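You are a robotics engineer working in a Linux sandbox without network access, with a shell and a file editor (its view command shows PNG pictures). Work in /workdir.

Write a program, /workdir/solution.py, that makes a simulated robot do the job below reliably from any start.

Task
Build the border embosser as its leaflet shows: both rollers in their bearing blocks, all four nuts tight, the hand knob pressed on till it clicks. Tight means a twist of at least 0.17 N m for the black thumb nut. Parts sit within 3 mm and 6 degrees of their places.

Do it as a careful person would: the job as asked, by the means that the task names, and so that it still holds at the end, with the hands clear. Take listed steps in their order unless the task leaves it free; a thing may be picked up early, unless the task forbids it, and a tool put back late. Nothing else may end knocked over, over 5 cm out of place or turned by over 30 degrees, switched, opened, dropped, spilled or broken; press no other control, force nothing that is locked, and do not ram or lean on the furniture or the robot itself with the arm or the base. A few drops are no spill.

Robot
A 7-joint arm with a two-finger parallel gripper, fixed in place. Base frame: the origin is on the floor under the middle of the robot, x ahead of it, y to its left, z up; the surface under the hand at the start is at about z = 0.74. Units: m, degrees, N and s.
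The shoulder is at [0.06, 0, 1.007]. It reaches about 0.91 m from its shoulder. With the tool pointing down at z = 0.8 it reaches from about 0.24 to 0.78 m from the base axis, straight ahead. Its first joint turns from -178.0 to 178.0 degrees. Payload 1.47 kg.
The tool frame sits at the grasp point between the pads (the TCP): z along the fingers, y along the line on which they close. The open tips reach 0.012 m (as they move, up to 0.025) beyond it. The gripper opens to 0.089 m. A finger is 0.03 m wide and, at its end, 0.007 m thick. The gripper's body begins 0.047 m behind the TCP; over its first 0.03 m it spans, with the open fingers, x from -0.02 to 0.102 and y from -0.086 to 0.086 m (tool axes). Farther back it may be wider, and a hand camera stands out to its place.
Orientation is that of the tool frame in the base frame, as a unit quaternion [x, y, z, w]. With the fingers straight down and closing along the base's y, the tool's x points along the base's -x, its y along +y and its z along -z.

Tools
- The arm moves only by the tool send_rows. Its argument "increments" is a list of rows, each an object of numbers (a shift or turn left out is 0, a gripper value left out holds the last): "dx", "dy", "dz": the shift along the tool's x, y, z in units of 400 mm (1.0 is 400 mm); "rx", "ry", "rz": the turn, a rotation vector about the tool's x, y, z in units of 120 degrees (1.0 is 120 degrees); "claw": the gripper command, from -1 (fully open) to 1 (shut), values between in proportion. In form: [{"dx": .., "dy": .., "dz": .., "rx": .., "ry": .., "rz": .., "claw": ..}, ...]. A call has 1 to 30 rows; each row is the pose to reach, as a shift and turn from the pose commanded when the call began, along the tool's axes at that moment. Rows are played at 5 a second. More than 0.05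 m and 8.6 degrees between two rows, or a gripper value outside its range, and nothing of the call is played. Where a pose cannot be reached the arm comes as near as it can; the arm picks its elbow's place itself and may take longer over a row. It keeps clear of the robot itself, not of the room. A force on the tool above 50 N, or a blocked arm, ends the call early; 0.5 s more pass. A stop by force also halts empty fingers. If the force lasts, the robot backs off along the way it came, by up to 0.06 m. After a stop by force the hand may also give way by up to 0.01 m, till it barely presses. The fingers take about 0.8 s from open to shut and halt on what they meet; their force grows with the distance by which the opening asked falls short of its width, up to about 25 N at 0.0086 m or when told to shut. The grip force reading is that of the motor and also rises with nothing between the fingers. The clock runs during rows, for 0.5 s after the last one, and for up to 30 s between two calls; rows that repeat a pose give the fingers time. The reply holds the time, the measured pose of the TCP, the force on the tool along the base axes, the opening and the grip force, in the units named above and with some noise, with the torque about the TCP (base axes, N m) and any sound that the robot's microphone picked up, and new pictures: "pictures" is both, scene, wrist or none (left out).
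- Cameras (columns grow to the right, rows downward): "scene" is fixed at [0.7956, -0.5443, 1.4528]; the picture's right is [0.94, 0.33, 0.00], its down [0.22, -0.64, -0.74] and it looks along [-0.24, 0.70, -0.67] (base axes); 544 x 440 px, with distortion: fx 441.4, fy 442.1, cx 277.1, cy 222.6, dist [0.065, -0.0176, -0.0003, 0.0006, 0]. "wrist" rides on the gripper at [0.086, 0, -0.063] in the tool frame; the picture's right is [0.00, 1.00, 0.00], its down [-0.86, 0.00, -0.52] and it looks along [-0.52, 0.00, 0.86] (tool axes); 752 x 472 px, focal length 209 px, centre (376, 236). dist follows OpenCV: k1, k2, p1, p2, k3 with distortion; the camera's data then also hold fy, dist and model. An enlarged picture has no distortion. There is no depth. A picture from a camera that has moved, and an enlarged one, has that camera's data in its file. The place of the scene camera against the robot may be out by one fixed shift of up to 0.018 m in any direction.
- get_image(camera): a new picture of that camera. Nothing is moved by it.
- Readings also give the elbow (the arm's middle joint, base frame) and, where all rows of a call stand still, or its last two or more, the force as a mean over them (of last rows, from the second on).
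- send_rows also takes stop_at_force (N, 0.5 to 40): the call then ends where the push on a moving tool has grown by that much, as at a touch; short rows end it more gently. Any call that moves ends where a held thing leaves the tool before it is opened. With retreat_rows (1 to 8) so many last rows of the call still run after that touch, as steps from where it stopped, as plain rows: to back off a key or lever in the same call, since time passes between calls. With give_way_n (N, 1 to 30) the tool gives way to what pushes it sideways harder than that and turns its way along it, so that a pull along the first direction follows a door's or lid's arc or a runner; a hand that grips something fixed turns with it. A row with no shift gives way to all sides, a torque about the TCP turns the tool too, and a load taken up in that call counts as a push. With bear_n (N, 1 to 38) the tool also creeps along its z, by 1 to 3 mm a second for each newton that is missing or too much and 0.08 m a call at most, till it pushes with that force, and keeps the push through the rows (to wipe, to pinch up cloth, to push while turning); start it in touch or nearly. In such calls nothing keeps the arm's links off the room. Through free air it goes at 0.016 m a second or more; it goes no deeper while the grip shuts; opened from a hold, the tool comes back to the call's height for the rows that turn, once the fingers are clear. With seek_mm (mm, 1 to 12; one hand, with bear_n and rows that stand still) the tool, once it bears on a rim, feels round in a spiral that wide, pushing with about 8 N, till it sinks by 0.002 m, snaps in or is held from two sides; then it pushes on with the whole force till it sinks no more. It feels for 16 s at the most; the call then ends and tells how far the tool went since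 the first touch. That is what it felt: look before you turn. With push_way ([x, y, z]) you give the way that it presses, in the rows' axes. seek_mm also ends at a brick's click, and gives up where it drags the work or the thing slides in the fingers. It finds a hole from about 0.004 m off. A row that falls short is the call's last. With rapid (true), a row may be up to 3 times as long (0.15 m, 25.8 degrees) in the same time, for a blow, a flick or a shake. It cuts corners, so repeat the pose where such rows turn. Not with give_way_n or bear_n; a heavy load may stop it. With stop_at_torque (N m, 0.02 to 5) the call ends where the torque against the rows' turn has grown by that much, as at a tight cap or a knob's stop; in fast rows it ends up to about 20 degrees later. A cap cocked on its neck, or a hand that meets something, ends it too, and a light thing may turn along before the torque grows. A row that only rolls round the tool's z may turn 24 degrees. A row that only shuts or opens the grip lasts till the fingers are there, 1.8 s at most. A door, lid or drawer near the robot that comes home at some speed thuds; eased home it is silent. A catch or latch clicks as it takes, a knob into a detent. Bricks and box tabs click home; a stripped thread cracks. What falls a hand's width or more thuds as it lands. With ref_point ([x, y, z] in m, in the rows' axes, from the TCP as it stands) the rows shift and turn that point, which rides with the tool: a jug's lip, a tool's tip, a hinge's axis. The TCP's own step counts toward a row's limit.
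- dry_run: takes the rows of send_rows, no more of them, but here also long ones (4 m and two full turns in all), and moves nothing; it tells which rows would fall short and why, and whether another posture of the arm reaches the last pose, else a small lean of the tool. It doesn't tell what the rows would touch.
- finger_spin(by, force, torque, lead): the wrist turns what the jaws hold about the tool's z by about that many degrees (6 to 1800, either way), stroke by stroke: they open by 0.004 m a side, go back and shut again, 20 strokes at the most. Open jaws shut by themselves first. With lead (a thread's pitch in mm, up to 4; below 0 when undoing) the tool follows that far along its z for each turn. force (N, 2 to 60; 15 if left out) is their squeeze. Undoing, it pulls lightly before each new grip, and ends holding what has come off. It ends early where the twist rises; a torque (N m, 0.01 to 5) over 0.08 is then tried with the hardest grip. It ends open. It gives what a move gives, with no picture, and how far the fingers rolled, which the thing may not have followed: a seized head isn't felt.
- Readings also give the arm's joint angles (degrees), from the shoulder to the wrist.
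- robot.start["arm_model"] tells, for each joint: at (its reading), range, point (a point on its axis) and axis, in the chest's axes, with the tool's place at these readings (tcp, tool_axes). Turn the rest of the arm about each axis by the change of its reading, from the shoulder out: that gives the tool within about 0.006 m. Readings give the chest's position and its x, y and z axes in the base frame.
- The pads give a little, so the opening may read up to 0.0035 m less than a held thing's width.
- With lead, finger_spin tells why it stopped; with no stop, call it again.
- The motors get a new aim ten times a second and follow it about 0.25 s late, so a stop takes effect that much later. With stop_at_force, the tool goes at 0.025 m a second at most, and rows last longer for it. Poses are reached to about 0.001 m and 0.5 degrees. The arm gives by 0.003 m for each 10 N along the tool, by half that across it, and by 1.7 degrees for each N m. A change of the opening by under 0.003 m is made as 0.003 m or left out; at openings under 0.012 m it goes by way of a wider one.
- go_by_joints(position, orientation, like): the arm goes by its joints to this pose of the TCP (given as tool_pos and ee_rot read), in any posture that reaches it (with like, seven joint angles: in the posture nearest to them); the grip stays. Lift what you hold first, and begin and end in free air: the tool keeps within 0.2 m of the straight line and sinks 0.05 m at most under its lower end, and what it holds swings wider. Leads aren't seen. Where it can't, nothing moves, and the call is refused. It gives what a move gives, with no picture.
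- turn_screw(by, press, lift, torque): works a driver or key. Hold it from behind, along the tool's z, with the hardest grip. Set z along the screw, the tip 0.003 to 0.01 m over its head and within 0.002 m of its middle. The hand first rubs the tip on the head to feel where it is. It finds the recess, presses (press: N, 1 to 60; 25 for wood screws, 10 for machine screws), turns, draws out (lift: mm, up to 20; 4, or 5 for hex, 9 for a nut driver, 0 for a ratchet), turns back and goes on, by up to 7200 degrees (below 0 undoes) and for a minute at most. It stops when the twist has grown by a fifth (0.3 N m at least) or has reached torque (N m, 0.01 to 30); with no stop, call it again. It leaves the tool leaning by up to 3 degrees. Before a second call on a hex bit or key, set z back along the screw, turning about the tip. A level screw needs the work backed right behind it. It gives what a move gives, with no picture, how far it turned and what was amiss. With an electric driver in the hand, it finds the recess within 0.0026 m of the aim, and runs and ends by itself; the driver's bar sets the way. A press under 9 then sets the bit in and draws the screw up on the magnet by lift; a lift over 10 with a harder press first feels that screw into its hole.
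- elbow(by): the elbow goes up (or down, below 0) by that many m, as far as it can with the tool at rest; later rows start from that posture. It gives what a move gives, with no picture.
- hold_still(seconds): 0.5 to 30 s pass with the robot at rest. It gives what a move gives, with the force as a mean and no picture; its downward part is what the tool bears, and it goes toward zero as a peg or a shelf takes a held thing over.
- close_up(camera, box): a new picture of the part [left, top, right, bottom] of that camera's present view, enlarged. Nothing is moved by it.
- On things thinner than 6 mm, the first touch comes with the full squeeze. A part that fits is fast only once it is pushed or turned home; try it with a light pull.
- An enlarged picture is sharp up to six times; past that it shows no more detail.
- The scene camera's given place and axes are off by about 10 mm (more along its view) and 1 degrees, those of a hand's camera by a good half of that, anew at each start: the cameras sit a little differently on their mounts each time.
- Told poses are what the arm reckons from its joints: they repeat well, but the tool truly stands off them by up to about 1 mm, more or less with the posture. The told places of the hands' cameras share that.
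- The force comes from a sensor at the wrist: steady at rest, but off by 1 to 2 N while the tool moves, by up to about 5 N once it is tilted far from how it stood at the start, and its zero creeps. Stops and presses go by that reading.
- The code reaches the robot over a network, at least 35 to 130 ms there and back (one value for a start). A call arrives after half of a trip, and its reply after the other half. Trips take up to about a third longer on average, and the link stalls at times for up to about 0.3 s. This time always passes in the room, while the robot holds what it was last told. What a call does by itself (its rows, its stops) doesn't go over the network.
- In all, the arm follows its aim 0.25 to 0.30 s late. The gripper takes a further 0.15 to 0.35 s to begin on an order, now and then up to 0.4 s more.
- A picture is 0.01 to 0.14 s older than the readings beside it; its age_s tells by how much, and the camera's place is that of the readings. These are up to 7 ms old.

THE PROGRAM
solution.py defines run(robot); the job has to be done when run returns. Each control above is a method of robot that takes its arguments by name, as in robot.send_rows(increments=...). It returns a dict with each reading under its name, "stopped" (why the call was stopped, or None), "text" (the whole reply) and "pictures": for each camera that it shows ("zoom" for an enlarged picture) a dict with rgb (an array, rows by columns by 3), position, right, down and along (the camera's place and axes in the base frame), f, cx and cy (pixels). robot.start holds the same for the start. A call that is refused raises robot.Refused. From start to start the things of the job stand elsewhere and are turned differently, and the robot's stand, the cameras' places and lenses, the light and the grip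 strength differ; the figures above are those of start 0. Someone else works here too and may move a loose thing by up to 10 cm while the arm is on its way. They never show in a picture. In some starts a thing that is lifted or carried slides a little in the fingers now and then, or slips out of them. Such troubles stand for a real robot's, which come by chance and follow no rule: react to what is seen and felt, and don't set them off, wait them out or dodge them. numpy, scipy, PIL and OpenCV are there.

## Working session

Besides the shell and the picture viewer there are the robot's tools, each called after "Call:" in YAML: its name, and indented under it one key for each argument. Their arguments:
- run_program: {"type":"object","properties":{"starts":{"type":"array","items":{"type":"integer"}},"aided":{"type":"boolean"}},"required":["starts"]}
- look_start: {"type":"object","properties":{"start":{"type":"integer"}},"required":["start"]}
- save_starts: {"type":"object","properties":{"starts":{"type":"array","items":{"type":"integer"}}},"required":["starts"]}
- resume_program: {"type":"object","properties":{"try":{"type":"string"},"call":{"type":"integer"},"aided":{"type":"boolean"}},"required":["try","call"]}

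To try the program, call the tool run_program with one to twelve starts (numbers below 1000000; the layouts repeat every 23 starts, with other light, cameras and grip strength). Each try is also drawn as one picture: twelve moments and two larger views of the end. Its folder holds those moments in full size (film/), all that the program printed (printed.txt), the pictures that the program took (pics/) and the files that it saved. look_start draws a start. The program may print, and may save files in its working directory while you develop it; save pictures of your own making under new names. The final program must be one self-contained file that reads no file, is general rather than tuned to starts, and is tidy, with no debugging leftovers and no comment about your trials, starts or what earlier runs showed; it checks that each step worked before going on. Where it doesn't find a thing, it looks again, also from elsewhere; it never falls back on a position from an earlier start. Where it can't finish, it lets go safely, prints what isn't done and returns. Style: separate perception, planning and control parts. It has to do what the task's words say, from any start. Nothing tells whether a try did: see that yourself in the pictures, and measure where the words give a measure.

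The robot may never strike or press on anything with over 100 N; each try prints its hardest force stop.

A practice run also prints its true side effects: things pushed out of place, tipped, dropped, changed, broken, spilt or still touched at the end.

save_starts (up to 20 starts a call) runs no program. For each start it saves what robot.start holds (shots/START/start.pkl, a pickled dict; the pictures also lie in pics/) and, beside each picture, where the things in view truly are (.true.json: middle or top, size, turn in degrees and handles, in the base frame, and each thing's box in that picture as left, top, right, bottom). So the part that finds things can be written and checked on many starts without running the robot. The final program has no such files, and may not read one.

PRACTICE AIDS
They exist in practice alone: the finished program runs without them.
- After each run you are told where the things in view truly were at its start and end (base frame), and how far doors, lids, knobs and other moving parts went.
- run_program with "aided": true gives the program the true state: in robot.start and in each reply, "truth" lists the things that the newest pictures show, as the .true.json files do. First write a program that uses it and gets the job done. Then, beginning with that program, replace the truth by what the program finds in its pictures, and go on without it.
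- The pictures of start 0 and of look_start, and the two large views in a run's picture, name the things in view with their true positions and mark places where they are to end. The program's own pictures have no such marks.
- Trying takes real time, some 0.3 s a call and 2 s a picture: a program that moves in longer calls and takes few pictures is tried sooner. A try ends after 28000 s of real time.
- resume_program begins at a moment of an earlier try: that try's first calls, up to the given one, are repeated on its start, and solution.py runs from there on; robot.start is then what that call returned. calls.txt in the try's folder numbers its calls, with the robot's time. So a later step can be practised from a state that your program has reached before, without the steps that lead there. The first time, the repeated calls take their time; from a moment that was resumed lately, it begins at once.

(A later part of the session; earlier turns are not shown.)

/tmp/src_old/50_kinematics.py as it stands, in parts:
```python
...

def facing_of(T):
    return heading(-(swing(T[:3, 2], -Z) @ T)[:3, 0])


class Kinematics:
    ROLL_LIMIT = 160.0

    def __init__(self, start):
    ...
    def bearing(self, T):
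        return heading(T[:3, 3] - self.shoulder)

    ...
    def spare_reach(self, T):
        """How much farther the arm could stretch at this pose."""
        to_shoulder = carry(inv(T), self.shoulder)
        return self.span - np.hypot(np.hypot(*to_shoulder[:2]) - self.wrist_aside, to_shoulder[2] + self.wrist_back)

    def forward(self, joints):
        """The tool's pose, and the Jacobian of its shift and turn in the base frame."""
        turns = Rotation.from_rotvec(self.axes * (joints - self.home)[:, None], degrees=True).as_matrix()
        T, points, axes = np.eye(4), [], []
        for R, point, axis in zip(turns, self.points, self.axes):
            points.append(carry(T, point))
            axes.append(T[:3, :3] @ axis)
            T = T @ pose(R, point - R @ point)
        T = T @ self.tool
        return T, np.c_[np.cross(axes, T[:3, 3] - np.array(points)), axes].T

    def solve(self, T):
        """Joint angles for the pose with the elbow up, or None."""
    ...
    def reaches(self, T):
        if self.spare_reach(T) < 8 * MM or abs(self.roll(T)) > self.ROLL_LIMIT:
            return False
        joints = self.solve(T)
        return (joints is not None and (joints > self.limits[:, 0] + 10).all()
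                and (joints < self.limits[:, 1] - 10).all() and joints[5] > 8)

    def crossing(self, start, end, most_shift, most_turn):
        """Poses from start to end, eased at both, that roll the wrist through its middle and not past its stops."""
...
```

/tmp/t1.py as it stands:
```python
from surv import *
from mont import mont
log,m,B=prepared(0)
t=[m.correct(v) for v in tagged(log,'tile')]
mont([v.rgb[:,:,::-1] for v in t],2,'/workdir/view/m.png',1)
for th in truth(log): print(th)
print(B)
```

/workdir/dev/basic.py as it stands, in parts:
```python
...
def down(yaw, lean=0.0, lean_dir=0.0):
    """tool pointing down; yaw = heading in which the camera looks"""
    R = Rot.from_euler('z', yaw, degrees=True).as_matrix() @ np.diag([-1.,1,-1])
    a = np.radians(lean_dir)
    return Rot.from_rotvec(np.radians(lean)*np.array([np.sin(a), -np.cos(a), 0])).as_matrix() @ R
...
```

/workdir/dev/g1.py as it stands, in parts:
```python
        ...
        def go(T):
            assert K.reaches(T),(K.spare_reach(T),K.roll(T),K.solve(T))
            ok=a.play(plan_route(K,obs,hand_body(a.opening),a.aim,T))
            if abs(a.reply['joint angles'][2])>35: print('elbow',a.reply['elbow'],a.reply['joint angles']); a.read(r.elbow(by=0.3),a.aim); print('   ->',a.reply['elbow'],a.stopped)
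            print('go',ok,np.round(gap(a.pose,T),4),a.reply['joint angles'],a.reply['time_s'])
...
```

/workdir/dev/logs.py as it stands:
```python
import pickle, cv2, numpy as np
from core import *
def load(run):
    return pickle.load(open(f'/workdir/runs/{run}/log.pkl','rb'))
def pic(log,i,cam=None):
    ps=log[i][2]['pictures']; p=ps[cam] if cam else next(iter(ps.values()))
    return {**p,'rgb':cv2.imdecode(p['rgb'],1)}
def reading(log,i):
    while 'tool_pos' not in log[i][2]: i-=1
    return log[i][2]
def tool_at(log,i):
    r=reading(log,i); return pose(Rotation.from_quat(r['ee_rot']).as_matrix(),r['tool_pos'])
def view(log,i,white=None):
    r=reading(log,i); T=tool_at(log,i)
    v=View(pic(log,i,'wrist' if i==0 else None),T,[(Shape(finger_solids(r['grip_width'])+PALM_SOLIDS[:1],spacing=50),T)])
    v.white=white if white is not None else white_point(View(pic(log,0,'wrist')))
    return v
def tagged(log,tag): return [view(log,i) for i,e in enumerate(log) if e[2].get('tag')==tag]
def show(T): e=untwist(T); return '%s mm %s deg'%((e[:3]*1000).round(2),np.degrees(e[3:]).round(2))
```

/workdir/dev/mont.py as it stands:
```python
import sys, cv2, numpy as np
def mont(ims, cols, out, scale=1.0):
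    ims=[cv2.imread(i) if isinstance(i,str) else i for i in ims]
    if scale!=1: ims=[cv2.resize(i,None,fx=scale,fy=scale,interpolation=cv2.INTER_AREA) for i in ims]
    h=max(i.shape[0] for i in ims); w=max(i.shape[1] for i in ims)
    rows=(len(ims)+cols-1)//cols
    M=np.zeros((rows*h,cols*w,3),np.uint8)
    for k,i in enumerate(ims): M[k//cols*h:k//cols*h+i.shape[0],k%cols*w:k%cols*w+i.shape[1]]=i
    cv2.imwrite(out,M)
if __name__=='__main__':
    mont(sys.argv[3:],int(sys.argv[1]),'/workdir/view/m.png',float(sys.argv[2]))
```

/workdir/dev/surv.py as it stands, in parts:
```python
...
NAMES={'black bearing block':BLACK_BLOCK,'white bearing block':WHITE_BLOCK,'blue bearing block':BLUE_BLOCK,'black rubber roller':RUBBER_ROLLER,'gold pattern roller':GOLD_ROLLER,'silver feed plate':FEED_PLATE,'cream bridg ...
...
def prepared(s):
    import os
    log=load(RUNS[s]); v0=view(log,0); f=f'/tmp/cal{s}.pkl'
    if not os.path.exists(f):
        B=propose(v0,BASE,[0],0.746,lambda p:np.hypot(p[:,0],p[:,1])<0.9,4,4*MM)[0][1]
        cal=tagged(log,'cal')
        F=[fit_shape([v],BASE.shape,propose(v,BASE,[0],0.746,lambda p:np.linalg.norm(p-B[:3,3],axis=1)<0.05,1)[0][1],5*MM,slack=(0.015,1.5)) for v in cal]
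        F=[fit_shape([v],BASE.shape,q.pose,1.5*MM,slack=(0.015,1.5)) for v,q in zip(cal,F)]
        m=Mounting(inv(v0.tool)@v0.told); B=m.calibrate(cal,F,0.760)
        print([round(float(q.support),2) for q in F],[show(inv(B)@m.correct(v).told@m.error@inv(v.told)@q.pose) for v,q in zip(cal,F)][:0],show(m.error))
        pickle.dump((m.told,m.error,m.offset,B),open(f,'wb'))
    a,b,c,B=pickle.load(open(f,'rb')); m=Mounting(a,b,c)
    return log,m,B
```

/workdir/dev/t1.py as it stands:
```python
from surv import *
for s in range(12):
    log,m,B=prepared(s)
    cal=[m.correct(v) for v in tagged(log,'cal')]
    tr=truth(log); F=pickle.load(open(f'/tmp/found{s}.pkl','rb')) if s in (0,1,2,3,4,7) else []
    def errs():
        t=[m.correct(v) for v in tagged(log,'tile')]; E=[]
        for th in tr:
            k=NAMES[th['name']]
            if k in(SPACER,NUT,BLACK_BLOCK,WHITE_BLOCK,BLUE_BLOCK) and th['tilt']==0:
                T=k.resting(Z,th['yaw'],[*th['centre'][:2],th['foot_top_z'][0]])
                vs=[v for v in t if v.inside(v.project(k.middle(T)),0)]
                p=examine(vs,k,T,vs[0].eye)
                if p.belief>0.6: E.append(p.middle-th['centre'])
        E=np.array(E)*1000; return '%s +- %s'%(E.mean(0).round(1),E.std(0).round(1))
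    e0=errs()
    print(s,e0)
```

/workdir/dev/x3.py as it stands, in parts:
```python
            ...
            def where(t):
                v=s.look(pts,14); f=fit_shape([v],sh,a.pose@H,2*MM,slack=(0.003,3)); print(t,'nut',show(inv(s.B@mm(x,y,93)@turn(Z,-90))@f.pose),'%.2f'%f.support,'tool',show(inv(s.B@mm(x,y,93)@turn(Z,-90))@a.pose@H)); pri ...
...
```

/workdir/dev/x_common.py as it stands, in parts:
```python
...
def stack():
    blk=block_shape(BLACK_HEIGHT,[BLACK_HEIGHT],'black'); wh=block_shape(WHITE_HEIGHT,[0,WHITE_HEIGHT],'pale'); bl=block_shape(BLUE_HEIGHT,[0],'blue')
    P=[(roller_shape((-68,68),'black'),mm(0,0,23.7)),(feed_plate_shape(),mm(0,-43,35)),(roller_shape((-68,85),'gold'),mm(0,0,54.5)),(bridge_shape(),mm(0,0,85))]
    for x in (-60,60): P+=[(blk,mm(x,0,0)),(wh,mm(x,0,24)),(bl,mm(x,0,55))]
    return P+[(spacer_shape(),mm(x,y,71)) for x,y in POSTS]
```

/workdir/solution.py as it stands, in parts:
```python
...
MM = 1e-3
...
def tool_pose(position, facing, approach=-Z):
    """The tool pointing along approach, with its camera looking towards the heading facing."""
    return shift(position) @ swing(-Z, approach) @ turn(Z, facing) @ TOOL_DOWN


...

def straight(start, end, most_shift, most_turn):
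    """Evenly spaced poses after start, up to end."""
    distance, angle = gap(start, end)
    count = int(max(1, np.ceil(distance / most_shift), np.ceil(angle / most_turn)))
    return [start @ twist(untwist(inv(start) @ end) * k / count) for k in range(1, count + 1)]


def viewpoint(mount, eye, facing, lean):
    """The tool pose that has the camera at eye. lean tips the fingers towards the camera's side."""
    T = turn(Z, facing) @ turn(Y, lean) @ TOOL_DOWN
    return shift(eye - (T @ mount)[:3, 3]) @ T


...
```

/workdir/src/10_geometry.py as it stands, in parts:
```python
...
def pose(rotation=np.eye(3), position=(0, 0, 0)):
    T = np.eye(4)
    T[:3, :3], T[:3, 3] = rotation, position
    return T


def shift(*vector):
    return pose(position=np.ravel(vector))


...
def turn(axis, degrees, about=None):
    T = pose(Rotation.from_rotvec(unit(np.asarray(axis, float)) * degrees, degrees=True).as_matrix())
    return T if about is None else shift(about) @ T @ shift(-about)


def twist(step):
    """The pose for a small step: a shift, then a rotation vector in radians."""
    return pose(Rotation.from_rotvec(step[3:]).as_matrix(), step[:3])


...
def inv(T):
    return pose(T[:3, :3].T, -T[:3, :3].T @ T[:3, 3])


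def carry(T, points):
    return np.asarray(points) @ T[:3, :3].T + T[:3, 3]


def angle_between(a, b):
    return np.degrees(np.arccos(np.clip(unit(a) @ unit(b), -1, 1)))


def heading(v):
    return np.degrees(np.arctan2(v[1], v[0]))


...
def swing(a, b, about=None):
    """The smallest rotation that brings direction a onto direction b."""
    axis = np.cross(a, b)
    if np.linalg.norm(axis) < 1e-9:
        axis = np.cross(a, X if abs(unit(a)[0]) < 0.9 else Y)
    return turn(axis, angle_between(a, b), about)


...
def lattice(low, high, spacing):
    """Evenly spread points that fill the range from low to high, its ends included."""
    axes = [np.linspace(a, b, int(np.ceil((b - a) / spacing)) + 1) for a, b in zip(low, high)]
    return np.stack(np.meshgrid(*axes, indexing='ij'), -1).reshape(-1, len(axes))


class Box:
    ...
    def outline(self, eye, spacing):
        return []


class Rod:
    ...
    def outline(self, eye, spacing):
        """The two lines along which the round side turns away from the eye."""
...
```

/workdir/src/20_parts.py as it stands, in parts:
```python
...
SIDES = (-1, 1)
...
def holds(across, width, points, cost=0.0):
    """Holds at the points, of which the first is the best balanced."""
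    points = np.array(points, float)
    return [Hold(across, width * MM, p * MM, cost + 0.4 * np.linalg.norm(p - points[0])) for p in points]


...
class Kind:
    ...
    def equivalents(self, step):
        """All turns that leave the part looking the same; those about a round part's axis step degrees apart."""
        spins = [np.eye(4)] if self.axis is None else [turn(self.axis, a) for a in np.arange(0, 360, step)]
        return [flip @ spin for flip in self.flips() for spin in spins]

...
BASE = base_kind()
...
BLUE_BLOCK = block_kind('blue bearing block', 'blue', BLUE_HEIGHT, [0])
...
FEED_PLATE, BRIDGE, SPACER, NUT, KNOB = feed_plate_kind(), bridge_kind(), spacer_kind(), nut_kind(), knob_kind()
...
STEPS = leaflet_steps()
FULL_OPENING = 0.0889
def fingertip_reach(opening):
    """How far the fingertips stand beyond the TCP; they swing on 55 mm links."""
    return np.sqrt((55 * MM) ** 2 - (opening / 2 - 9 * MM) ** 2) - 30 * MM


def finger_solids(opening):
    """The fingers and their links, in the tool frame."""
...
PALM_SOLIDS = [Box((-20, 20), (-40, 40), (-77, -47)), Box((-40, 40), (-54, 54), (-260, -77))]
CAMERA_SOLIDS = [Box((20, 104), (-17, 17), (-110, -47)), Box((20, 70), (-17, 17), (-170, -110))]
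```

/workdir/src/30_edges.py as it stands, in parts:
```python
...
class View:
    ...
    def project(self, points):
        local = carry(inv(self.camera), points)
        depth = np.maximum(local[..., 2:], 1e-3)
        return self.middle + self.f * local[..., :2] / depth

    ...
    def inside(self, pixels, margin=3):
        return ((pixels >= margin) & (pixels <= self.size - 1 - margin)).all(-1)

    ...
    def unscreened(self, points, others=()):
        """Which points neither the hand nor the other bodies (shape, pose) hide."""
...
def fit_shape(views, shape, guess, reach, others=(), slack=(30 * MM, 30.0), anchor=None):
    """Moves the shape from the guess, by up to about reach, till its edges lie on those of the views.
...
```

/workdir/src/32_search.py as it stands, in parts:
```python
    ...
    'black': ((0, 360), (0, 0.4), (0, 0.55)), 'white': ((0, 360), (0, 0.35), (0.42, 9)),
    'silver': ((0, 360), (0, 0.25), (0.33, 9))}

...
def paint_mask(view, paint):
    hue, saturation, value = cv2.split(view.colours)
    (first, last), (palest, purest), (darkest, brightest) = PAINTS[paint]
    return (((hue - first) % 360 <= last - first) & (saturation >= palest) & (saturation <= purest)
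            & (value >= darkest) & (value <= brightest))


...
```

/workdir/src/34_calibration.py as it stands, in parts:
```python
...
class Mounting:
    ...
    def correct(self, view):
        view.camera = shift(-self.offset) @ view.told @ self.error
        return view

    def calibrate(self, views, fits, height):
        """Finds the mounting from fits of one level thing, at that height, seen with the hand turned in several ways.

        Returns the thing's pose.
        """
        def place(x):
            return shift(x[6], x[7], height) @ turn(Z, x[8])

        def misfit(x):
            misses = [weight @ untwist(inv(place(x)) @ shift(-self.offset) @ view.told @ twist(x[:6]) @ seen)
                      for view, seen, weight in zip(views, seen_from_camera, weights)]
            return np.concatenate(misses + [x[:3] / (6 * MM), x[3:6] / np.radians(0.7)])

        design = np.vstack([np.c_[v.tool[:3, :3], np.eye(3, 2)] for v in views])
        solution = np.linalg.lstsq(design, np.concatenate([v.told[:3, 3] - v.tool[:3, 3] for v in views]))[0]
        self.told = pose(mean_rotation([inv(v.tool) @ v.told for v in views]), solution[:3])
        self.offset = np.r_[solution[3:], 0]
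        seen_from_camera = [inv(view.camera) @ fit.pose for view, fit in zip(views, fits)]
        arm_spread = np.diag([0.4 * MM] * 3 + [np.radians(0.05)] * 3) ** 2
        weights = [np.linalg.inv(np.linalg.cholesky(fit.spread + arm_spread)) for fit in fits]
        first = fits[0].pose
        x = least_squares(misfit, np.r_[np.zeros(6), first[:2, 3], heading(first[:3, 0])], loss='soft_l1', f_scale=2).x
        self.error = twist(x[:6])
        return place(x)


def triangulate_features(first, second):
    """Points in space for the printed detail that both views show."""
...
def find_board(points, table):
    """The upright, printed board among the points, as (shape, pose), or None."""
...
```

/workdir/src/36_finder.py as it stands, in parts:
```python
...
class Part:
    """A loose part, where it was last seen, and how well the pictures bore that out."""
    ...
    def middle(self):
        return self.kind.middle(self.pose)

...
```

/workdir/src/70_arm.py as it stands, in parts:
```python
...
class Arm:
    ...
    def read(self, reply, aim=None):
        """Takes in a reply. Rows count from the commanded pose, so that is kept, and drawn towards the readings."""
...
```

```bash
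cd /workdir/dev; cat > t2.py <<'E'
from surv import *
for s in (11,9,8,4,6):
    log,m,B=prepared(s)
    print(s,show(m.error),m.offset)
    for v in tagged(log,'cal')+tagged(log,'tile')[1:3]:
        m.correct(v)
        f=fit_shape([v],BASE.shape,B,3*MM,slack=(0.015,1.5))
        print('   ',show(inv(B)@f.pose),'%.2f'%f.support,(np.sqrt(np.diag(f.spread))*np.r_[[1000]*3,[57.3]*3]).round(2))
E
python3 t2.py
```

```text
11 [-2.83  3.97  3.17] mm [0.64 0.14 0.2 ] deg [0.0009 0.     0.    ]
    [-0.38 -0.05  0.17] mm [ 0.09 -0.06 -0.03] deg 0.76 [0.23 0.19 0.46 0.16 0.16 0.11]
    [ 0.2   0.57 -0.16] mm [-0.04 -0.02 -0.01] deg 0.78 [0.18 0.16 0.41 0.13 0.16 0.08]
    [ 0.41 -0.08  0.15] mm [ 0.07 -0.05 -0.03] deg 0.71 [0.18 0.2  0.39 0.14 0.14 0.12]
    [-0.07 -0.33  0.15] mm [-0.03 -0.05  0.05] deg 0.76 [0.19 0.17 0.43 0.14 0.16 0.1 ]
    [-1.04  1.46 -0.77] mm [-0.06  0.01  0.01] deg 0.80 [0.47 0.46 0.93 0.3  0.27 0.22]
    [-2.09 -0.32 -1.18] mm [-0.01 -0.06 -0.  ] deg 0.79 [0.46 0.46 0.93 0.3  0.28 0.22]
9 [0.35 5.14 5.34] mm [-0.02 -0.05 -0.16] deg [-0.0002  0.0005  0.    ]
    [-0.45  0.19 -0.13] mm [ 0.25  0.22 -0.  ] deg 0.73 [0.21 0.2  0.46 0.18 0.16 0.12]
    [0.12 0.36 0.11] mm [0.13 0.05 0.04] deg 0.73 [0.19 0.16 0.42 0.13 0.16 0.08]
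    [ 0.18  0.04 -0.02] mm [ 0.29 -0.   -0.05] deg 0.61 [0.16 0.2  0.37 0.14 0.14 0.12]
    [-0.04 -0.04  0.49] mm [ 0.15 -0.05  0.02] deg 0.68 [0.18 0.17 0.42 0.14 0.15 0.09]
    [ 0.    1.04 -0.24] mm [ 0.09 -0.09 -0.  ] deg 0.74 [0.49 0.45 0.91 0.29 0.27 0.22]
    [-0.04  0.55 -0.69] mm [0.13 0.   0.04] deg 0.76 [0.43 0.47 0.9  0.3  0.27 0.23]
8 [-0.09  2.17 -2.58] mm [-0.32 -0.28 -0.11] deg [-0.0002  0.0005  0.    ]
    [-0.04 -0.07  0.33] mm [ 0.11  0.01 -0.05] deg 0.78 [0.24 0.19 0.47 0.17 0.16 0.12]
    [-0.12  0.31 -0.04] mm [-0.01  0.05  0.02] deg 0.78 [0.19 0.16 0.43 0.13 0.16 0.08]
    [ 0.31 -0.08 -0.19] mm [ 0.13 -0.04 -0.  ] deg 0.73 [0.19 0.2  0.4  0.14 0.15 0.12]
    [-0.09 -0.03  0.12] mm [0.05 0.02 0.03] deg 0.76 [0.19 0.17 0.44 0.14 0.17 0.1 ]
    [-1.24  0.97 -0.37] mm [-0.08  0.07  0.03] deg 0.81 [0.46 0.46 0.94 0.3  0.27 0.22]
    [-1.25 -0.65 -0.76] mm [-0.06 -0.04  0.04] deg 0.81 [0.46 0.46 0.94 0.3  0.28 0.22]
4 [ 3.66 -2.56 -3.92] mm [-0.16 -0.51 -0.46] deg [-0.0005 -0.0002  0.    ]
    [-0.07 -0.1  -0.01] mm [-0.15 -0.13 -0.02] deg 0.78 [0.25 0.2  0.49 0.18 0.17 0.12]
    [0.04 0.15 0.08] mm [-0.16 -0.16  0.02] deg 0.77 [0.19 0.17 0.42 0.13 0.16 0.09]
    [ 0.47 -0.13 -0.08] mm [-0.06 -0.05 -0.03] deg 0.73 [0.17 0.2  0.37 0.14 0.14 0.12]
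    [-0.18 -0.34 -0.02] mm [-0.21  0.    0.01] deg 0.75 [0.19 0.16 0.43 0.13 0.16 0.09]
    [-0.38  0.82 -1.09] mm [-0.19 -0.1  -0.  ] deg 0.80 [0.44 0.45 0.95 0.3  0.28 0.22]
    [-1.23 -0.62 -1.69] mm [-0.15 -0.03  0.08] deg 0.82 [0.49 0.44 0.97 0.3  0.28 0.22]
6 [ 5.76  4.13 -9.98] mm [ 0.01  0.59 -0.29] deg [ 0.0001 -0.0006  0.    ]
    [0.06 0.17 0.11] mm [-0.11 -0.04 -0.03] deg 0.78 [0.25 0.23 0.52 0.19 0.17 0.13]
    [ 0.17 -0.26  0.05] mm [-0.16  0.05  0.02] deg 0.79 [0.19 0.16 0.45 0.13 0.16 0.09]
    [-0.02 -0.21 -0.21] mm [ 0.01 -0.01 -0.04] deg 0.75 [0.17 0.19 0.39 0.14 0.14 0.12]
    [-0.29 -0.03 -0.03] mm [-0.14  0.13  0.04] deg 0.77 [0.19 0.17 0.46 0.14 0.17 0.1 ]
    [ 0.1   0.24 -0.98] mm [-0.18  0.08  0.02] deg 0.79 [0.46 0.51 0.99 0.32 0.28 0.24]
    [-0.37  0.22 -1.06] mm [-0.15  0.06  0.04] deg 0.80 [0.49 0.49 0.99 0.31 0.28 0.23]
```

```bash
cd /workdir; python3 - <<'E'
p='src/34_calibration.py'; s=open(p).read()
s=s.replace("return shift(x[6], x[7], height) @ turn(Z, x[8])","return shift(x[6], x[7], height) @ turn(Z, x[8]) @ twist(np.r_[0, 0, 0, x[9:], 0])")
s=s.replace("x[3:6] / np.radians(0.7)])","x[3:6] / np.radians(0.7), x[9:] / np.radians(0.15)])")
s=s.replace("        x = least_squares(misfit, np.r_[np.zeros(6), first[:2, 3], heading(first[:3, 0])], loss='soft_l1', f_scale=2).x",
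"        guess = np.r_[np.zeros(6), first[:2, 3], heading(first[:3, 0]), 0, 0]\n        x = least_squares(misfit, guess, loss='soft_l1', f_scale=2).x")
open(p,'w').write(s)
s=open('dev/surv.py').read()
s=s.replace("cal=tagged(log,'cal')","cal=tagged(log,'cal')+tagged(log,'tile')[1:3]")
s=s.replace("[show(inv(B)@m.correct(v).told@m.error@inv(v.told)@q.pose) for v,q in zip(cal,F)][:0],","")
open('dev/surv.py','w').write(s)
E
cd dev; rm /tmp/cal*.pkl; python3 t1.py
```

```text
[0.74, 0.72, 0.69, 0.68, 0.75, 0.76] [-0.94 -2.75  8.17] mm [ 0.19  0.22 -0.24] deg
0 [-0.1 -0.2  0.1] +- [0.3 0.4 0.5]
[0.77, 0.76, 0.72, 0.74, 0.79, 0.76] [-4.02  0.82  4.22] mm [ 0.38 -0.26 -0.18] deg
1 [-0.6 -0.3  0.5] +- [0.3 0.3 0.5]
[0.79, 0.78, 0.74, 0.75, 0.79, 0.81] [0.27 9.56 6.39] mm [0.31 0.71 0.05] deg
2 [-0.8 -0.5  1.6] +- [0.4 0.4 0.9]
[0.71, 0.71, 0.65, 0.63, 0.73, 0.74] [-4.18  5.26 -8.4 ] mm [ 0.37 -0.02  0.32] deg
3 [-1.4 -0.1  1.1] +- [0.5 0.9 0.6]
[0.78, 0.77, 0.73, 0.75, 0.8, 0.82] [ 4.03 -2.62 -4.12] mm [-0.17 -0.6  -0.11] deg
4 [-0.6 -0.9  0.8] +- [0.6 0.6 0.7]
[0.76, 0.77, 0.73, 0.75, 0.79, 0.81] [-5.28  1.38  3.62] mm [-0.34  0.18  0.38] deg
5 [ 0.7 -0.3 -0.3] +- [0.4 1.2 0.6]
[0.78, 0.79, 0.75, 0.77, 0.79, 0.8] [  5.8    4.1  -10.15] mm [-0.    0.58 -0.28] deg
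6 [-0.6  0.3  0.3] +- [0.4 0.3 0.4]
[0.74, 0.74, 0.68, 0.7, 0.76, 0.76] [-3.47  0.66  1.8 ] mm [ 0.21  0.34 -0.4 ] deg
7 [ 0.4 -0.5  0.3] +- [0.2 0.4 0.7]
[0.78, 0.78, 0.73, 0.76, 0.81, 0.81] [ 0.28  2.34 -2.6 ] mm [-0.29 -0.38  0.3 ] deg
8 [0.3 0.1 0.3] +- [0.5 0.5 0.4]
[0.72, 0.73, 0.61, 0.68, 0.74, 0.76] [0.55 5.36 5.35] mm [ 0.   -0.11 -0.06] deg
9 [ 0.5  2.1 -0. ] +- [1.1 0.3 0.8]
[0.77, 0.79, 0.75, 0.77, 0.79, 0.81] [-3.54  2.82  1.32] mm [-0.31 -0.15 -0.18] deg
10 [-0.1 -0.3  0.4] +- [0.2 0.5 0.5]
[0.76, 0.78, 0.71, 0.76, 0.8, 0.79] [-2.43  4.01  3.13] mm [0.64 0.05 0.67] deg
11 [-1.1  0.8  0.9] +- [0.3 1.1 0.5]
```

```bash
cd /workdir; python3 - <<'E'
p='src/50_kinematics.py'; s=open(p).read()
a=s.index('def facing_of'); b=s.index('def straight')
s=s[:a]+'''def facing_of(T):
    """The heading that tool_pose takes for this pose (or for each of a stack of poses)."""
    x, z = T[..., :3, 0], T[..., :3, 2]
    return heading(-x - z * x[..., 2:] / (1.000001 - z[..., 2:]))


'''+s[b:]
s=s.replace("return heading(T[:3, 3] - self.shoulder)","return heading(T[..., :3, 3] - self.shoulder)")
a=s.index("        to_shoulder = carry(inv(T)"); b=s.index("    def forward")
s=s[:a]+'''        x, y, z = np.einsum('...ji,...j->i...', T[..., :3, :3], self.shoulder - T[..., :3, 3])
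        return self.span - np.hypot(np.hypot(x, y) - self.wrist_aside, z + self.wrist_back)

    def strain(self, T):
        """How awkward the pose (or each of a stack of poses) is for the arm; inf where it is out of reach."""
        lean = np.degrees(np.arccos(np.clip(-T[..., 2, 2], -1, 1)))
        roll, spare = np.abs(self.roll(T)), self.spare_reach(T)
        strain = 0.5 * lean + 0.04 * roll + 0.3 * np.maximum(roll - 105, 0) + 0.4 * np.maximum(45 - spare / MM, 0)
        return np.where((lean < self.LEAN_LIMIT) & (roll < self.ROLL_LIMIT) & (spare > 8 * MM), strain, np.inf)

'''+s[b:]
s=s.replace("    ROLL_LIMIT = 140.0","    ROLL_LIMIT, LEAN_LIMIT = 140.0, 72.0")
s=s.replace('''        if self.spare_reach(T) < 8 * MM or abs(self.roll(T)) > self.ROLL_LIMIT:
            return False
        joints = self.solve(T)
''','''        joints = self.solve(T) if np.isfinite(self.strain(T)) else None
''')
open(p,'w').write(s)
p='src/10_geometry.py'; s=open(p).read()
s=s.replace("np.arctan2(v[1], v[0]))","np.arctan2(v[..., 1], v[..., 0]))")
open(p,'w').write(s)
E
cat > src/55_planning.py <<'E'
# ======================================================================================
# Planning, part 2: keeping clear
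# ======================================================================================
@functools.lru_cache(maxsize=256)
def hand_body(opening, shut=None):
    """The hand as boxes (n x 2 x 3) in the tool frame; with shut, all that it sweeps on closing that far."""
    wide, narrow = (np.array([(s.low, s.high) for s in finger_solids(width) + PALM_SOLIDS + CAMERA_SOLIDS])
                    for width in (opening, opening if shut is None else shut))
    return np.stack([np.minimum(wide, narrow)[:, 0], np.maximum(wide, narrow)[:, 1]], axis=1)


def extents(body, direction):
    """How far the boxes reach against and along a direction."""
    ends = body * direction
    return ends.min(1).sum(1).min(), ends.max(1).sum(1).max()


@dataclass
class Obstacles:
    """Points on all that the hand has to miss, over a level floor."""
    points: np.ndarray
    floor: float = -np.inf
    FAR = 0.6

    def shortfall(self, body, T, margin, way=-Z):
        """How far before T the body, coming along way, would get within margin of something (0 or less: never)."""
        under_floor = self.floor + min(margin, max(MM, margin - 2 * MM)) - T[2, 3] - extents(body, T[2, :3])[0]
        points, ray = carry(inv(T), self.points), T[:3, :3].T @ way
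        for across in swing(Z, ray)[:3, :2].T:
            low, high = extents(body, across)
            points = points[np.abs(points @ across - (low + high) / 2) < (high - low) / 2 + 2 * margin]
        ray = np.where(np.abs(ray) < 1e-9, 1e-9, ray)
        a, b = (body[:, 0] - margin - points[:, None]) / ray, (body[:, 1] + margin - points[:, None]) / ray
        first, last = np.maximum(a, b).min(2), np.minimum(a, b).max(2)
        return max(first[first > last].max(initial=-self.FAR), under_floor / max(-way[2], 0.01))


def plan_route(kinematics, obstacles, body, start, end):
    """Poses from start to end, a row apart: up, over all that is in the way, and down."""
    across = [start] + kinematics.crossing(start, end, 0.04, 7.5)
    heights = np.array([T[2, 3] + obstacles.shortfall(body, T, 0.018) for T in across])
    heights[[0, -1]] = np.maximum(heights[[0, -1]], [start[2, 3], end[2, 3]])
    heights = np.maximum(heights, np.maximum(np.r_[heights[1:], 0], np.r_[0, heights[:-1]]))
    heights = np.maximum(heights, min(start[2, 3], end[2, 3]))
    rows_apart = np.abs(np.subtract.outer(*[np.arange(len(across))] * 2))
    heights = (heights - 0.022 * rows_apart).max(1)
    across = [shift(0, 0, height - T[2, 3]) @ T for height, T in zip(heights, across)]
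    rise = straight(start, across[0], 0.025, 7.5) if across[0][2, 3] > start[2, 3] + MM else []
    return rise + across[1:] + straight(across[-1], end, 0.025, 7.5) + [end]


def plan_vantage(kinematics, obstacles, mount, eye, facing=None):
    """A free pose in reach that has the camera looking down from as near to eye as can be, or None."""
    outward = carry(turn(Z, kinematics.bearing(shift(eye))), X)
    facings = [heading(-outward)] if facing is None else [facing, heading(-outward)]
    for pull, rise, facing in sorted(itertools.product(np.arange(-0.12, 0.31, 0.03), (0, 0.05, 0.1), facings),
                                     key=lambda option: abs(option[0]) + 1.5 * option[1]):
        T = viewpoint(mount, eye - pull * outward + rise * Z, facing, 25)
        if kinematics.reaches(T) and obstacles.shortfall(hand_body(FULL_OPENING), T, 0.025) <= 0:
            return T
    return None
E
cat > src/57_grasping.py <<'E'
# ======================================================================================
# Planning, part 3: how to take a part so that it can also be put where it belongs
# ======================================================================================
STAND_OFF = 40 * MM
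PAD_SPOTS = [(0, 8, 0), (0, 5, 4), (0, 3, 10), (-8, 8, 6), (8, 8, 6), (-8, 5, 10), (8, 5, 10),
             (-11, 8, 14), (11, 8, 14), (-11, 3, 20), (11, 3, 20)]  # mm off the pad's middle, mm from its tip, cost
CLEARANCES = [(6, 3, 0), (4, 1.5, 12), (3, 0.3, 30)]                # mm beside the part, mm to other things, cost
RELEASE_GAP = 3.5 * MM


@dataclass(eq=False)
class Grasp:
    """The tool's pose in the frame of a part that it holds."""
    kind: Kind
    tool: np.ndarray
    width: float
    cost: float

    def opening(self, gap):
        return min(self.width + 2 * gap, FULL_OPENING)

    @functools.cached_property
    def clears_part(self):
        body = hand_body(self.opening(6 * MM), self.width + 3 * MM)
        return Obstacles(self.kind.shape.skin).shortfall(body, self.tool, 1.2 * MM, self.tool[:3, 2]) <= 0


@functools.lru_cache(maxsize=None)
def grasps_of(kind):
    grasps = []
    for hold, side, lean in itertools.product(kind.holds, SIDES, range(-180, 180, 10)):
        y, z = side * hold.across, carry(turn(hold.across, lean), -Z)
        at_hold = pose(np.array([np.cross(y, z), y, z]).T, hold.point)
        grasps += [Grasp(kind, at_hold @ shift(-aside * MM, 0, depth * MM - fingertip_reach(hold.width)),
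                         hold.width, hold.cost + cost) for aside, depth, cost in PAD_SPOTS]
    return grasps


@dataclass
class Goal:
    """Poses that would all do for a part, the way in which it comes to them, and how far short it may be let go."""
    poses: list
    way: np.ndarray
    fall: float

    def fall_from(self, obstacles, grasp, tool):
        """How far short of the tool pose the hand has to let go, and what that costs; inf where it is too far."""
        body = hand_body(grasp.opening(RELEASE_GAP), grasp.width)
        for margin, cost in ((3 * MM, 0), (1.5 * MM, 15)):
            fall = max(0.0, obstacles.shortfall(body, tool, margin, self.way))
            if fall <= self.fall:
                return fall, cost + 0.6 * fall / MM
        return np.inf, np.inf


@dataclass
class Transfer:
    """A way to move a part from where it lies (start) to a goal (end), with one grasp."""
    grasp: Grasp
    start: np.ndarray
    opening: float
    end: np.ndarray
    cost: float


def room_to_pick(obstacles, grasp, tool):
    """The opening with which the hand gets to the tool pose, and what that costs; inf where it does not."""
    for gap, margin, cost in CLEARANCES:
        body = hand_body(grasp.opening(gap * MM), grasp.width)
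        if (obstacles.shortfall(body, tool, margin * MM, tool[:3, 2]) <= 0
                and obstacles.shortfall(body, tool @ shift(-STAND_OFF * Z), margin * MM) <= 0):
            return grasp.opening(gap * MM), cost
    return None, np.inf


def plan_transfer(kinematics, obstacles, part, goal):
    """The easiest transfer of the part to the goal, or None."""
    def cheapest(poses, strains, grasp, budget, room):
        best = (None, None, np.inf)
        for k in np.argsort(strains):
            if strains[k] >= min(budget, best[2]):
                break
            detail, cost = room(obstacles, grasp, poses[k] @ grasp.tool)
            if strains[k] + cost < best[2] and kinematics.reaches(poses[k] @ grasp.tool):
                best = (poses[k], detail, strains[k] + cost)
        return best

    grasps = grasps_of(part.kind)
    tools, costs = np.array([g.tool for g in grasps]), np.array([g.cost for g in grasps])
    starts, ends = part.pose @ np.array(part.kind.equivalents(15)), np.array(goal.poses)
    at_start, at_end = (kinematics.strain(poses @ tools[:, None]) for poses in (starts, ends))
    least = costs + at_start.min(1) + at_end.min(1)
    best, limit = None, np.inf
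    for k in np.argsort(least):
        grasp = grasps[k]
        if least[k] >= limit:
            break
        if grasp.clears_part:
            start, opening, pick = cheapest(starts, at_start[k], grasp, limit - grasp.cost - at_end[k].min(), room_to_pick)
            end, _, place = cheapest(ends, at_end[k], grasp, limit - grasp.cost - pick if start is not None else 0,
                                     goal.fall_from)
            if grasp.cost + pick + place < limit:
                best = Transfer(grasp, start, opening, end, grasp.cost + pick + place)
                limit = best.cost - 1
    return best
E
cat > dev/t4.py <<'E'
from surv import *
import time,sys
KINDS={k.name:k for k in NAMES.values()}
for s in map(int,sys.argv[1:]):
    log,m,B=prepared(s); K=Kinematics(log[0][2])
    parts=[Part(KINDS[n],T,b) for n,T,b in pickle.load(open(f'/tmp/found{s}.pkl','rb'))]
    sh,TB=find_board(triangulate_features(*[m.correct(v) for v in tagged(log,'leaf')]),0.74)
    board=carry(TB,lattice(np.r_[sh.low[:2],0.006],np.r_[sh.high[:2],0.006],0.012))
    mounted=[]
    for st in STEPS:
        t0=time.time(); best=None
        for p in [p for p in parts if p.kind is st.kind]:
            obs=Obstacles(np.vstack([board,carry(B,BASE.shape.skin)]+[q.points for q in parts+mounted if q is not p]),0.746)
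            goal=Goal([B@st.seat@E for E in st.kind.equivalents(15) if (E[:3,:3]@Z)[2]>0.99 or st.kind.axis is not None or 1],B[:3,:3]@st.way,st.fall)
            t=plan_transfer(K,obs,p,goal)
            if t and (best is None or t.cost<best[0].cost): best=(t,p,goal,obs)
            if t is None: print('   none for one')
        if best is None: print(s,st.kind.name,'NO PLAN'); p=[p for p in parts if p.kind is st.kind][0]
        else:
            t,p,goal,obs=best; a,b=t.start@t.grasp.tool,t.end@t.grasp.tool
            print(s,st.kind.name[:9],'%.1fs cost %.0f g%.0f'%(time.time()-t0,t.cost,t.grasp.cost),'lean %.0f/%.0f roll %.0f/%.0f gap %.1f fall %.1f'%(angle_between(a[:3,2],-Z),angle_between(b[:3,2],-Z),K.roll(a),K.roll(b),(t.opening-t.grasp.width)*500,goal.fall_from(obs,t.grasp,b)[0]*1000),(t.grasp.tool[:3,3]*1000).round())
        parts.remove(p); mounted.append(Part(st.kind,B@st.seat))
E
cd dev; (python3 t3.py tile 0 1 2 5 8 10 > /tmp/a.txt & python3 t3.py tile 3 4 7 6 9 11 > /tmp/b.txt; wait); python3 t4.py 0 3
```

```text
0 black bea 0.5s cost 17 g0 lean 3/0 roll 31/-17 gap 6.0 fall 23.1 [ 0.  0. 37.]
0 black bea 0.2s cost 18 g0 lean 1/0 roll 65/-27 gap 6.0 fall 23.1 [ 0.  0. 37.]
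0 rubber ro 2.2s cost 42 g16 lean 15/0 roll 52/70 gap 6.0 fall 0.0 [22.  0. 20.]
0 feed plat 0.7s cost 29 g18 lean 12/0 roll 78/-25 gap 6.0 fall 0.0 [ 0. 28. 27.]
0 white bea 0.1s cost 1 g0 lean 0/0 roll 4/-17 gap 6.0 fall 0.0 [ 0.  0. 44.]
0 white bea 0.0s cost 3 g0 lean 1/0 roll 51/-27 gap 6.0 fall 0.0 [ 0.  0. 44.]
0 gold roll 0.1s cost 18 g0 lean 8/0 roll 47/68 gap 6.0 fall 0.0 [ -0.   0. -17.]
   none for one
0 blue bear 0.7s cost 10 g0 lean 1/0 roll -27/-17 gap 6.0 fall 13.3 [ 0.  0. 29.]
   none for one
0 blue bearing block NO PLAN
0 spacer 0.3s cost 1 g0 lean 1/0 roll 6/-2 gap 6.0 fall 0.0 [ 0.  0. 28.]
0 spacer 0.2s cost 1 g0 lean 2/0 roll -3/4 gap 6.0 fall 0.0 [ 0.  0. 28.]
0 spacer 0.2s cost 2 g0 lean 3/0 roll -1/-1 gap 6.0 fall 0.0 [ 0.  0. 28.]
0 spacer 0.2s cost 14 g4 lean 11/10 roll -0/2 gap 6.0 fall 0.0 [-3.  0. 31.]
0 bridge 0.0s cost 7 g0 lean 1/0 roll -84/68 gap 6.0 fall 0.0 [ 0.  0. 28.]
   none for one
0 thumb nut 1.1s cost 1 g0 lean 1/0 roll 5/-2 gap 6.0 fall 0.0 [ 0.  0. 28.]
   none for one
0 thumb nut 1.0s cost 1 g0 lean 1/0 roll 0/4 gap 6.0 fall 0.0 [ 0.  0. 28.]
   none for one
0 thumb nut 1.0s cost 6 g0 lean 6/0 roll 39/-31 gap 6.0 fall 0.0 [ 0.  0. 28.]
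   none for one
0 thumb nut NO PLAN
0 hand knob 1.6s cost 19 g14 lean 0/0 roll 52/61 gap 6.0 fall 0.0 [ 21.   0. -15.]
3 black bea 0.4s cost 16 g0 lean 1/0 roll 42/-7 gap 6.0 fall 23.1 [ 0.  0. 37.]
3 black bea 0.2s cost 17 g0 lean 2/0 roll 35/-18 gap 6.0 fall 23.1 [ 0.  0. 37.]
3 rubber ro 0.1s cost 18 g4 lean 16/0 roll 57/77 gap 6.0 fall 0.0 [ -0.   0. -20.]
3 feed plat 0.5s cost 24 g18 lean 7/0 roll 49/-14 gap 6.0 fall 0.0 [ 0. 28. 27.]
3 white bea 0.0s cost 1 g0 lean 0/0 roll 13/-7 gap 6.0 fall 0.0 [ 0.  0. 44.]
3 white bea 0.0s cost 2 g0 lean 1/0 roll 16/-18 gap 6.0 fall 0.0 [ 0.  0. 44.]
3 gold roll 0.0s cost 10 g0 lean 5/0 roll 54/77 gap 6.0 fall 0.0 [ -0.   0. -17.]
3 blue bear 0.2s cost 12 g0 lean 2/0 roll -54/-7 gap 6.0 fall 13.3 [ 0.  0. 29.]
3 blue bear 0.1s cost 13 g0 lean 1/0 roll -81/-18 gap 6.0 fall 13.3 [ 0.  0. 29.]
3 spacer 0.4s cost 1 g0 lean 1/0 roll -4/-7 gap 6.0 fall 0.0 [ 0.  0. 28.]
3 spacer 0.4s cost 1 g0 lean 2/0 roll 1/-3 gap 6.0 fall 0.0 [ 0.  0. 28.]
3 spacer 0.3s cost 2 g0 lean 2/0 roll 4/-6 gap 6.0 fall 0.0 [ 0.  0. 28.]
3 spacer 0.2s cost 29 g4 lean 12/10 roll -5/-4 gap 6.0 fall 0.0 [ 3.  0. 31.]
3 bridge 0.0s cost 10 g0 lean 9/0 roll -49/77 gap 6.0 fall 0.0 [ 0.  0. 28.]
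3 thumb nut 0.4s cost 1 g0 lean 1/0 roll 2/8 gap 6.0 fall 0.0 [ 0.  0. 28.]
3 thumb nut 0.4s cost 1 g0 lean 2/0 roll 3/-3 gap 6.0 fall 0.0 [ 0.  0. 28.]
3 thumb nut 0.4s cost 4 g0 lean 5/0 roll -5/-21 gap 6.0 fall 0.0 [ 0.  0. 28.]
3 thumb nut 0.4s cost 24 g10 lean 2/0 roll 2/-34 gap 6.0 fall 0.0 [ 0.  0. 33.]
3 hand knob 2.0s cost 21 g14 lean 4/0 roll 62/69 gap 6.0 fall 0.0 [ 21.   0. -15.]
```

```bash
cd /workdir/dev; cat > t5.py <<'E'
from surv import *
KINDS={k.name:k for k in NAMES.values()}
s=0
log,m,B=prepared(s); K=Kinematics(log[0][2])
parts=[Part(KINDS[n],T,b) for n,T,b in pickle.load(open(f'/tmp/found{s}.pkl','rb'))]
print(K.shoulder,K.span,K.wrist_back,K.wrist_aside)
sh,TB=find_board(triangulate_features(*[m.correct(v) for v in tagged(log,'leaf')]),0.74)
print(inv(B)@TB,sh.low,sh.high)
for p in parts:
    if p.kind in(NUT,BLUE_BLOCK):
        out=carry(turn(Z,K.bearing(p.pose)),X)
        r=[]
        for lean in range(0,70,10):
            z=carry(turn(np.cross(Z,out),-lean),-Z)
            T=tool_pose(p.middle+0.004*Z-0.02*z,K.bearing(p.pose)+180,z); r.append('%.0f%s'%(K.spare_reach(T)*1000,'' if K.reaches(T) else 'x'))
        print(p.kind.name,p.middle,carry(inv(B),p.middle),np.linalg.norm((p.middle-K.shoulder)[:2]).round(3),r)
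E
python3 t5.py
```

```text
[0.06   0.     1.0071] 0.6487646058723381 0.24686202950199632 0.0760564815788598
[[ 0.9995 -0.0163  0.0271  0.0739]
 [ 0.0316  0.5042 -0.863   0.2456]
 [ 0.0004  0.8634  0.5045  0.1546]
 [ 0.      0.      0.      1.    ]] [-0.2277 -0.2023 -0.003 ] [0.2288 0.135  0.002 ]
blue bearing block [0.5897 0.5465 0.7473] [-0.2393  0.1957 -0.0129] 0.761 ['-36x', '9', '50', '83', '108x', '121x', '122x']
blue bearing block [0.4678 0.2545 0.7541] [-0.1192 -0.097  -0.0059] 0.481 ['244', '289', '330x', '362x', '381x', '384x', '370x']
thumb nut [ 0.8545 -0.1502  0.7468] [ 0.4405 -0.1098 -0.0129] 0.809 ['-84x', '-39x', '2x', '36', '61x', '75x', '77x']
thumb nut [ 0.6212 -0.0797  0.7536] [ 0.2257 -0.2248 -0.0062] 0.567 ['158', '203', '244', '277x', '299x', '307x', '300x']
thumb nut [ 0.7302 -0.0507  0.7536] [ 0.2822 -0.1273 -0.0062] 0.672 ['52', '98', '139', '173x', '197x', '208x', '207x']
thumb nut [ 0.6148 -0.014   0.7536] [ 0.1747 -0.183  -0.0062] 0.555 ['170', '215', '256x', '289x', '310x', '318x', '310x']
```

```bash
cd /workdir/dev; cat > t5.py <<'E'
from surv import *
log,m,B=prepared(0); K=Kinematics(log[0][2]); print(K.limits.T)
for r in (0.55,0.82):
  for az in (0,30,90,180):
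    for lean in (0,20,40,60):
        z=carry(turn(Z,az)@turn(Y,-lean),-Z)
        T=tool_pose(np.array([r,0,0.77]),180,z); j=K.solve(T)
        print(r,az,lean,'%.0f'%(K.spare_reach(T)*1000),None if j is None else j.round())
E
python3 t5.py
```

```text
[[-175. -116. -175.   -3. -175.  -95. -175.]
 [ 175.  118.  175.  181.  175.  178.  175.]]
0.55 0 0 235 [  0.  22.   0. 124.  -0.  34.   0.]
0.55 0 20 313 [  0.  18.  -0. 141.  -0.   1.   0.]
0.55 0 40 359 [  0.  26.  -0. 151.  -0. -37.   0.]
0.55 0 60 350 [  0.  45.  -0. 149.   0. -74.   0.]
0.55 30 0 235 [  0.  22.   0. 124.  -0.  34.   0.]
0.55 30 20 302 [ -9.  19.  10. 136.  40.  10. -38.]
0.55 30 40 344 [ -15.   19.   13.  134.  113.   18. -113.]
0.55 30 60 356 [ -18.   22.    6.  141.  128.   46. -136.]
0.55 90 0 235 [  0.  22.   0. 124.  -0.  34.   0.]
0.55 90 20 227 [ -9.  24.   3. 121.  29.  41. -30.]
0.55 90 40 207 [-18.  31.   4. 115.  45.  56. -48.]
0.55 90 60 176 [-26.  41.   4. 106.  54.  74. -57.]
0.55 180 0 235 [  0.  22.   0. 124.  -0.  34.   0.]
0.55 180 20 145 [  0.  34.   0. 101.   0.  64.  -0.]
0.55 180 40 58 [ 0. 53.  0. 72.  0. 95. -0.]
0.55 180 60 -19 None
0.82 0 0 -35 None
0.82 0 20 44 [ 0. 60. -0. 65. -0. 35.  0.]
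0.82 0 40 97 [ 0. 55. -0. 87. -0. -2.  0.]
0.82 0 60 110 [  0.  62.  -0.  91.   0. -33.   0.]
0.82 30 0 -35 None
0.82 30 20 33 [ -4.  62.   3.  60.  12.  42. -11.]
0.82 30 40 80 [-12.  57.  15.  78.  39.  16. -43.]
0.82 30 60 101 [ -27.   63.   36.   78.   87.   12. -104.]
0.82 90 0 -35 None
0.82 90 20 -40 None
0.82 90 40 -53 None
0.82 90 60 -74 None
0.82 180 0 -35 None
0.82 180 20 -124 None
0.82 180 40 -212 None
0.82 180 60 -288 None
```

```bash
cd /workdir; python3 - <<'E'
p='src/32_search.py'; s=open(p).read()
s=s.replace("""    'silver': ((0, 360), (0, 0.25), (0.33, 9))}""","""    'silver': ((0, 360), (0, 0.25), (0.33, 9)), 'table': ((0, 360), (0, 0.25), (0.62, 9))}""")
open(p,'w').write(s)
E
cat >> src/36_finder.py <<'E'


def chart_paint(views, paint, places, others=()):
    """For each of the places, in how many views it shows, and in how many of them in that paint."""
    shows, painted = np.zeros((2, len(places)), int)
    for view in views:
        pixels = view.project(places)
        seen = np.flatnonzero(view.inside(pixels))
        seen = seen[view.unscreened(places[seen], others)]
        u, v = pixels[seen].round().astype(int).T
        shows[seen] += 1
        painted[seen] += paint_mask(view, paint)[v, u]
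    return shows, painted


def find_mat(views, middle, level):
    """The outline (n x 2) of the dark mat around the middle, or None."""
    flat = lattice(middle[:2] - 0.6, middle[:2] + 0.6, 6 * MM)
    shows, bare = chart_paint(views, 'table', np.c_[flat, np.full(len(flat), level)])
    dark = (2 * bare < shows).astype(np.uint8).reshape(len(np.unique(flat[:, 0])), -1)
    dark = cv2.morphologyEx(dark, cv2.MORPH_OPEN, cv2.getStructuringElement(cv2.MORPH_ELLIPSE, (9, 9)))
    labels = cv2.connectedComponents(dark)[1].ravel()
    if not labels.any():
        return None
    return cv2.boxPoints(cv2.minAreaRect(flat[labels == np.bincount(labels)[1:].argmax() + 1].astype(np.float32)))


def find_rests(views, outline, level, others):
    """Points on the wooden rests and chocks, which stand up to that level on the mat."""
    flat = lattice(outline.min(0), outline.max(0), 3 * MM)
    places = np.c_[flat, np.full(len(flat), level)]
    shows, wooden = chart_paint(views, 'wood', places, others)
    return places[2 * wooden > shows]
E
cd dev; cat > t5.py <<'E'
from surv import *
from mont import mont
import time
KINDS={k.name:k for k in NAMES.values()}
ims=[]
for s in range(12):
    log,m,B=prepared(s)
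    parts=[Part(KINDS[n],T,b) for n,T,b in pickle.load(open(f'/tmp/found{s}.pkl','rb'))]
    t=[m.correct(v) for v in tagged(log,'tile')]
    t0=time.time(); o=find_mat(t,B[:3,3],0.746); t1=time.time()
    w=find_rests(t,o,0.754,[p.body for p in parts]); 
    q=carry(inv(B),np.c_[o,[0.746]*4]); print(s,(q[:,:2]*1000).round().ravel(),len(w),'%.1f %.1f'%(t1-t0,time.time()-t1))
    im=np.zeros((200,340,3),np.uint8)
    f=lambda p:(np.c_[p[:,0]+0.5,0.25-p[:,1]]*340).astype(np.int32)
    for p in parts:
        for u in f(carry(inv(B),p.points))[::3]: im[min(u[1],199),min(u[0],339)]=(120,120,120)
    cv2.polylines(im,[f(q)],True,(0,255,0))
    for u in f(carry(inv(B),w)):
        if 0<=u[1]<200 and 0<=u[0]<340: im[u[1],u[0]]=(0,140,255)
    ims.append(im)
mont(ims,4,'/workdir/view/m.png',1)
E
python3 t5.py; grep -h "|" /tmp/a.txt /tmp/b.txt | grep nut | cut -c1-120
```

```text
0 [-323. -252.  393. -247.  390.   87. -325.   82.] 75 0.1 0.4
1 [-386. -242.  399. -241.  399.   85. -386.   85.] 49 0.1 0.4
2 [-414. -228.  400. -257.  412.   83. -402.  112.] 96 0.1 0.4
3 [-394. -226.  387. -243.  394.   95. -387.  112.] 198 0.1 0.4
4 [-399. -242.  395. -242.  395.   85. -399.   85.] 127 0.1 0.4
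5 [-390. -238.  399. -237.  399.   86. -390.   84.] 114 0.1 0.6
6 [-413. -242.  388. -244.  389.   81. -412.   84.] 140 0.1 0.4
7 [-301. -238.  390. -237.  390.   85. -301.   85.] 165 0.1 0.4
8 [-328. -236.  396. -233.  395.   84. -329.   81.] 103 0.1 0.4
9 [-394. -223.  389. -242.  397.   96. -386.  114.] 76 0.1 0.4
10 [-401. -229.  390. -240.  394.   87. -397.   98.] 77 0.1 0.4
11 [-406. -227.  394. -237.  397.   83. -402.   92.] 87 0.1 0.4
0 thumb nut 7s 0.75 0.75 0.73*0.9(0/6) 0.68*0.7(0/1) | 0.49 0.49
1 thumb nut 5s 0.81 0.80*1.7(0/2) 0.79*1.1(0/4) 0.79 | 0.50 0.49
2 thumb nut 6s 0.81*1.3(0/2) 0.78*1.3(0/3) 0.73 0.61 | 0.55 0.50
5 thumb nut 5s 0.81 0.78 0.77*1.1(0/3) 0.73*1.5(0/2) | 0.50 0.49
8 thumb nut 5s 0.84 0.82*0.8(0/2) 0.81*0.5(0/6) 0.80 | 0.52 0.52
10 thumb nut 5s 0.83*1.4(0/1) 0.82*1.1(0/3) 0.82 0.81 | 0.54 0.52
3 thumb nut 4s 0.78 0.73*2.5(0/1) 0.72 0.70*2.5(0/2) | 0.48 0.45
4 thumb nut 4s 0.83 0.82 0.81*2.0(0/2) 0.78*2.3(0/1) | 0.56 0.52
7 thumb nut 4s 0.76 0.75 0.73*1.6(0/5) 0.71*1.3(0/1) | 0.51 0.50
6 thumb nut 4s 0.83*1.2(0/2) 0.83 0.81*1.5(0/8) 0.79 | 0.55 0.49
9 thumb nut 3s 0.75 0.71*2.7(0/3) 0.71*2.3(0/2) 0.70 | 0.44
11 thumb nut 5s 0.80 0.79*3.0(0/0) 0.73 0.64*1.9(45/8) | 0.52 0.52
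```

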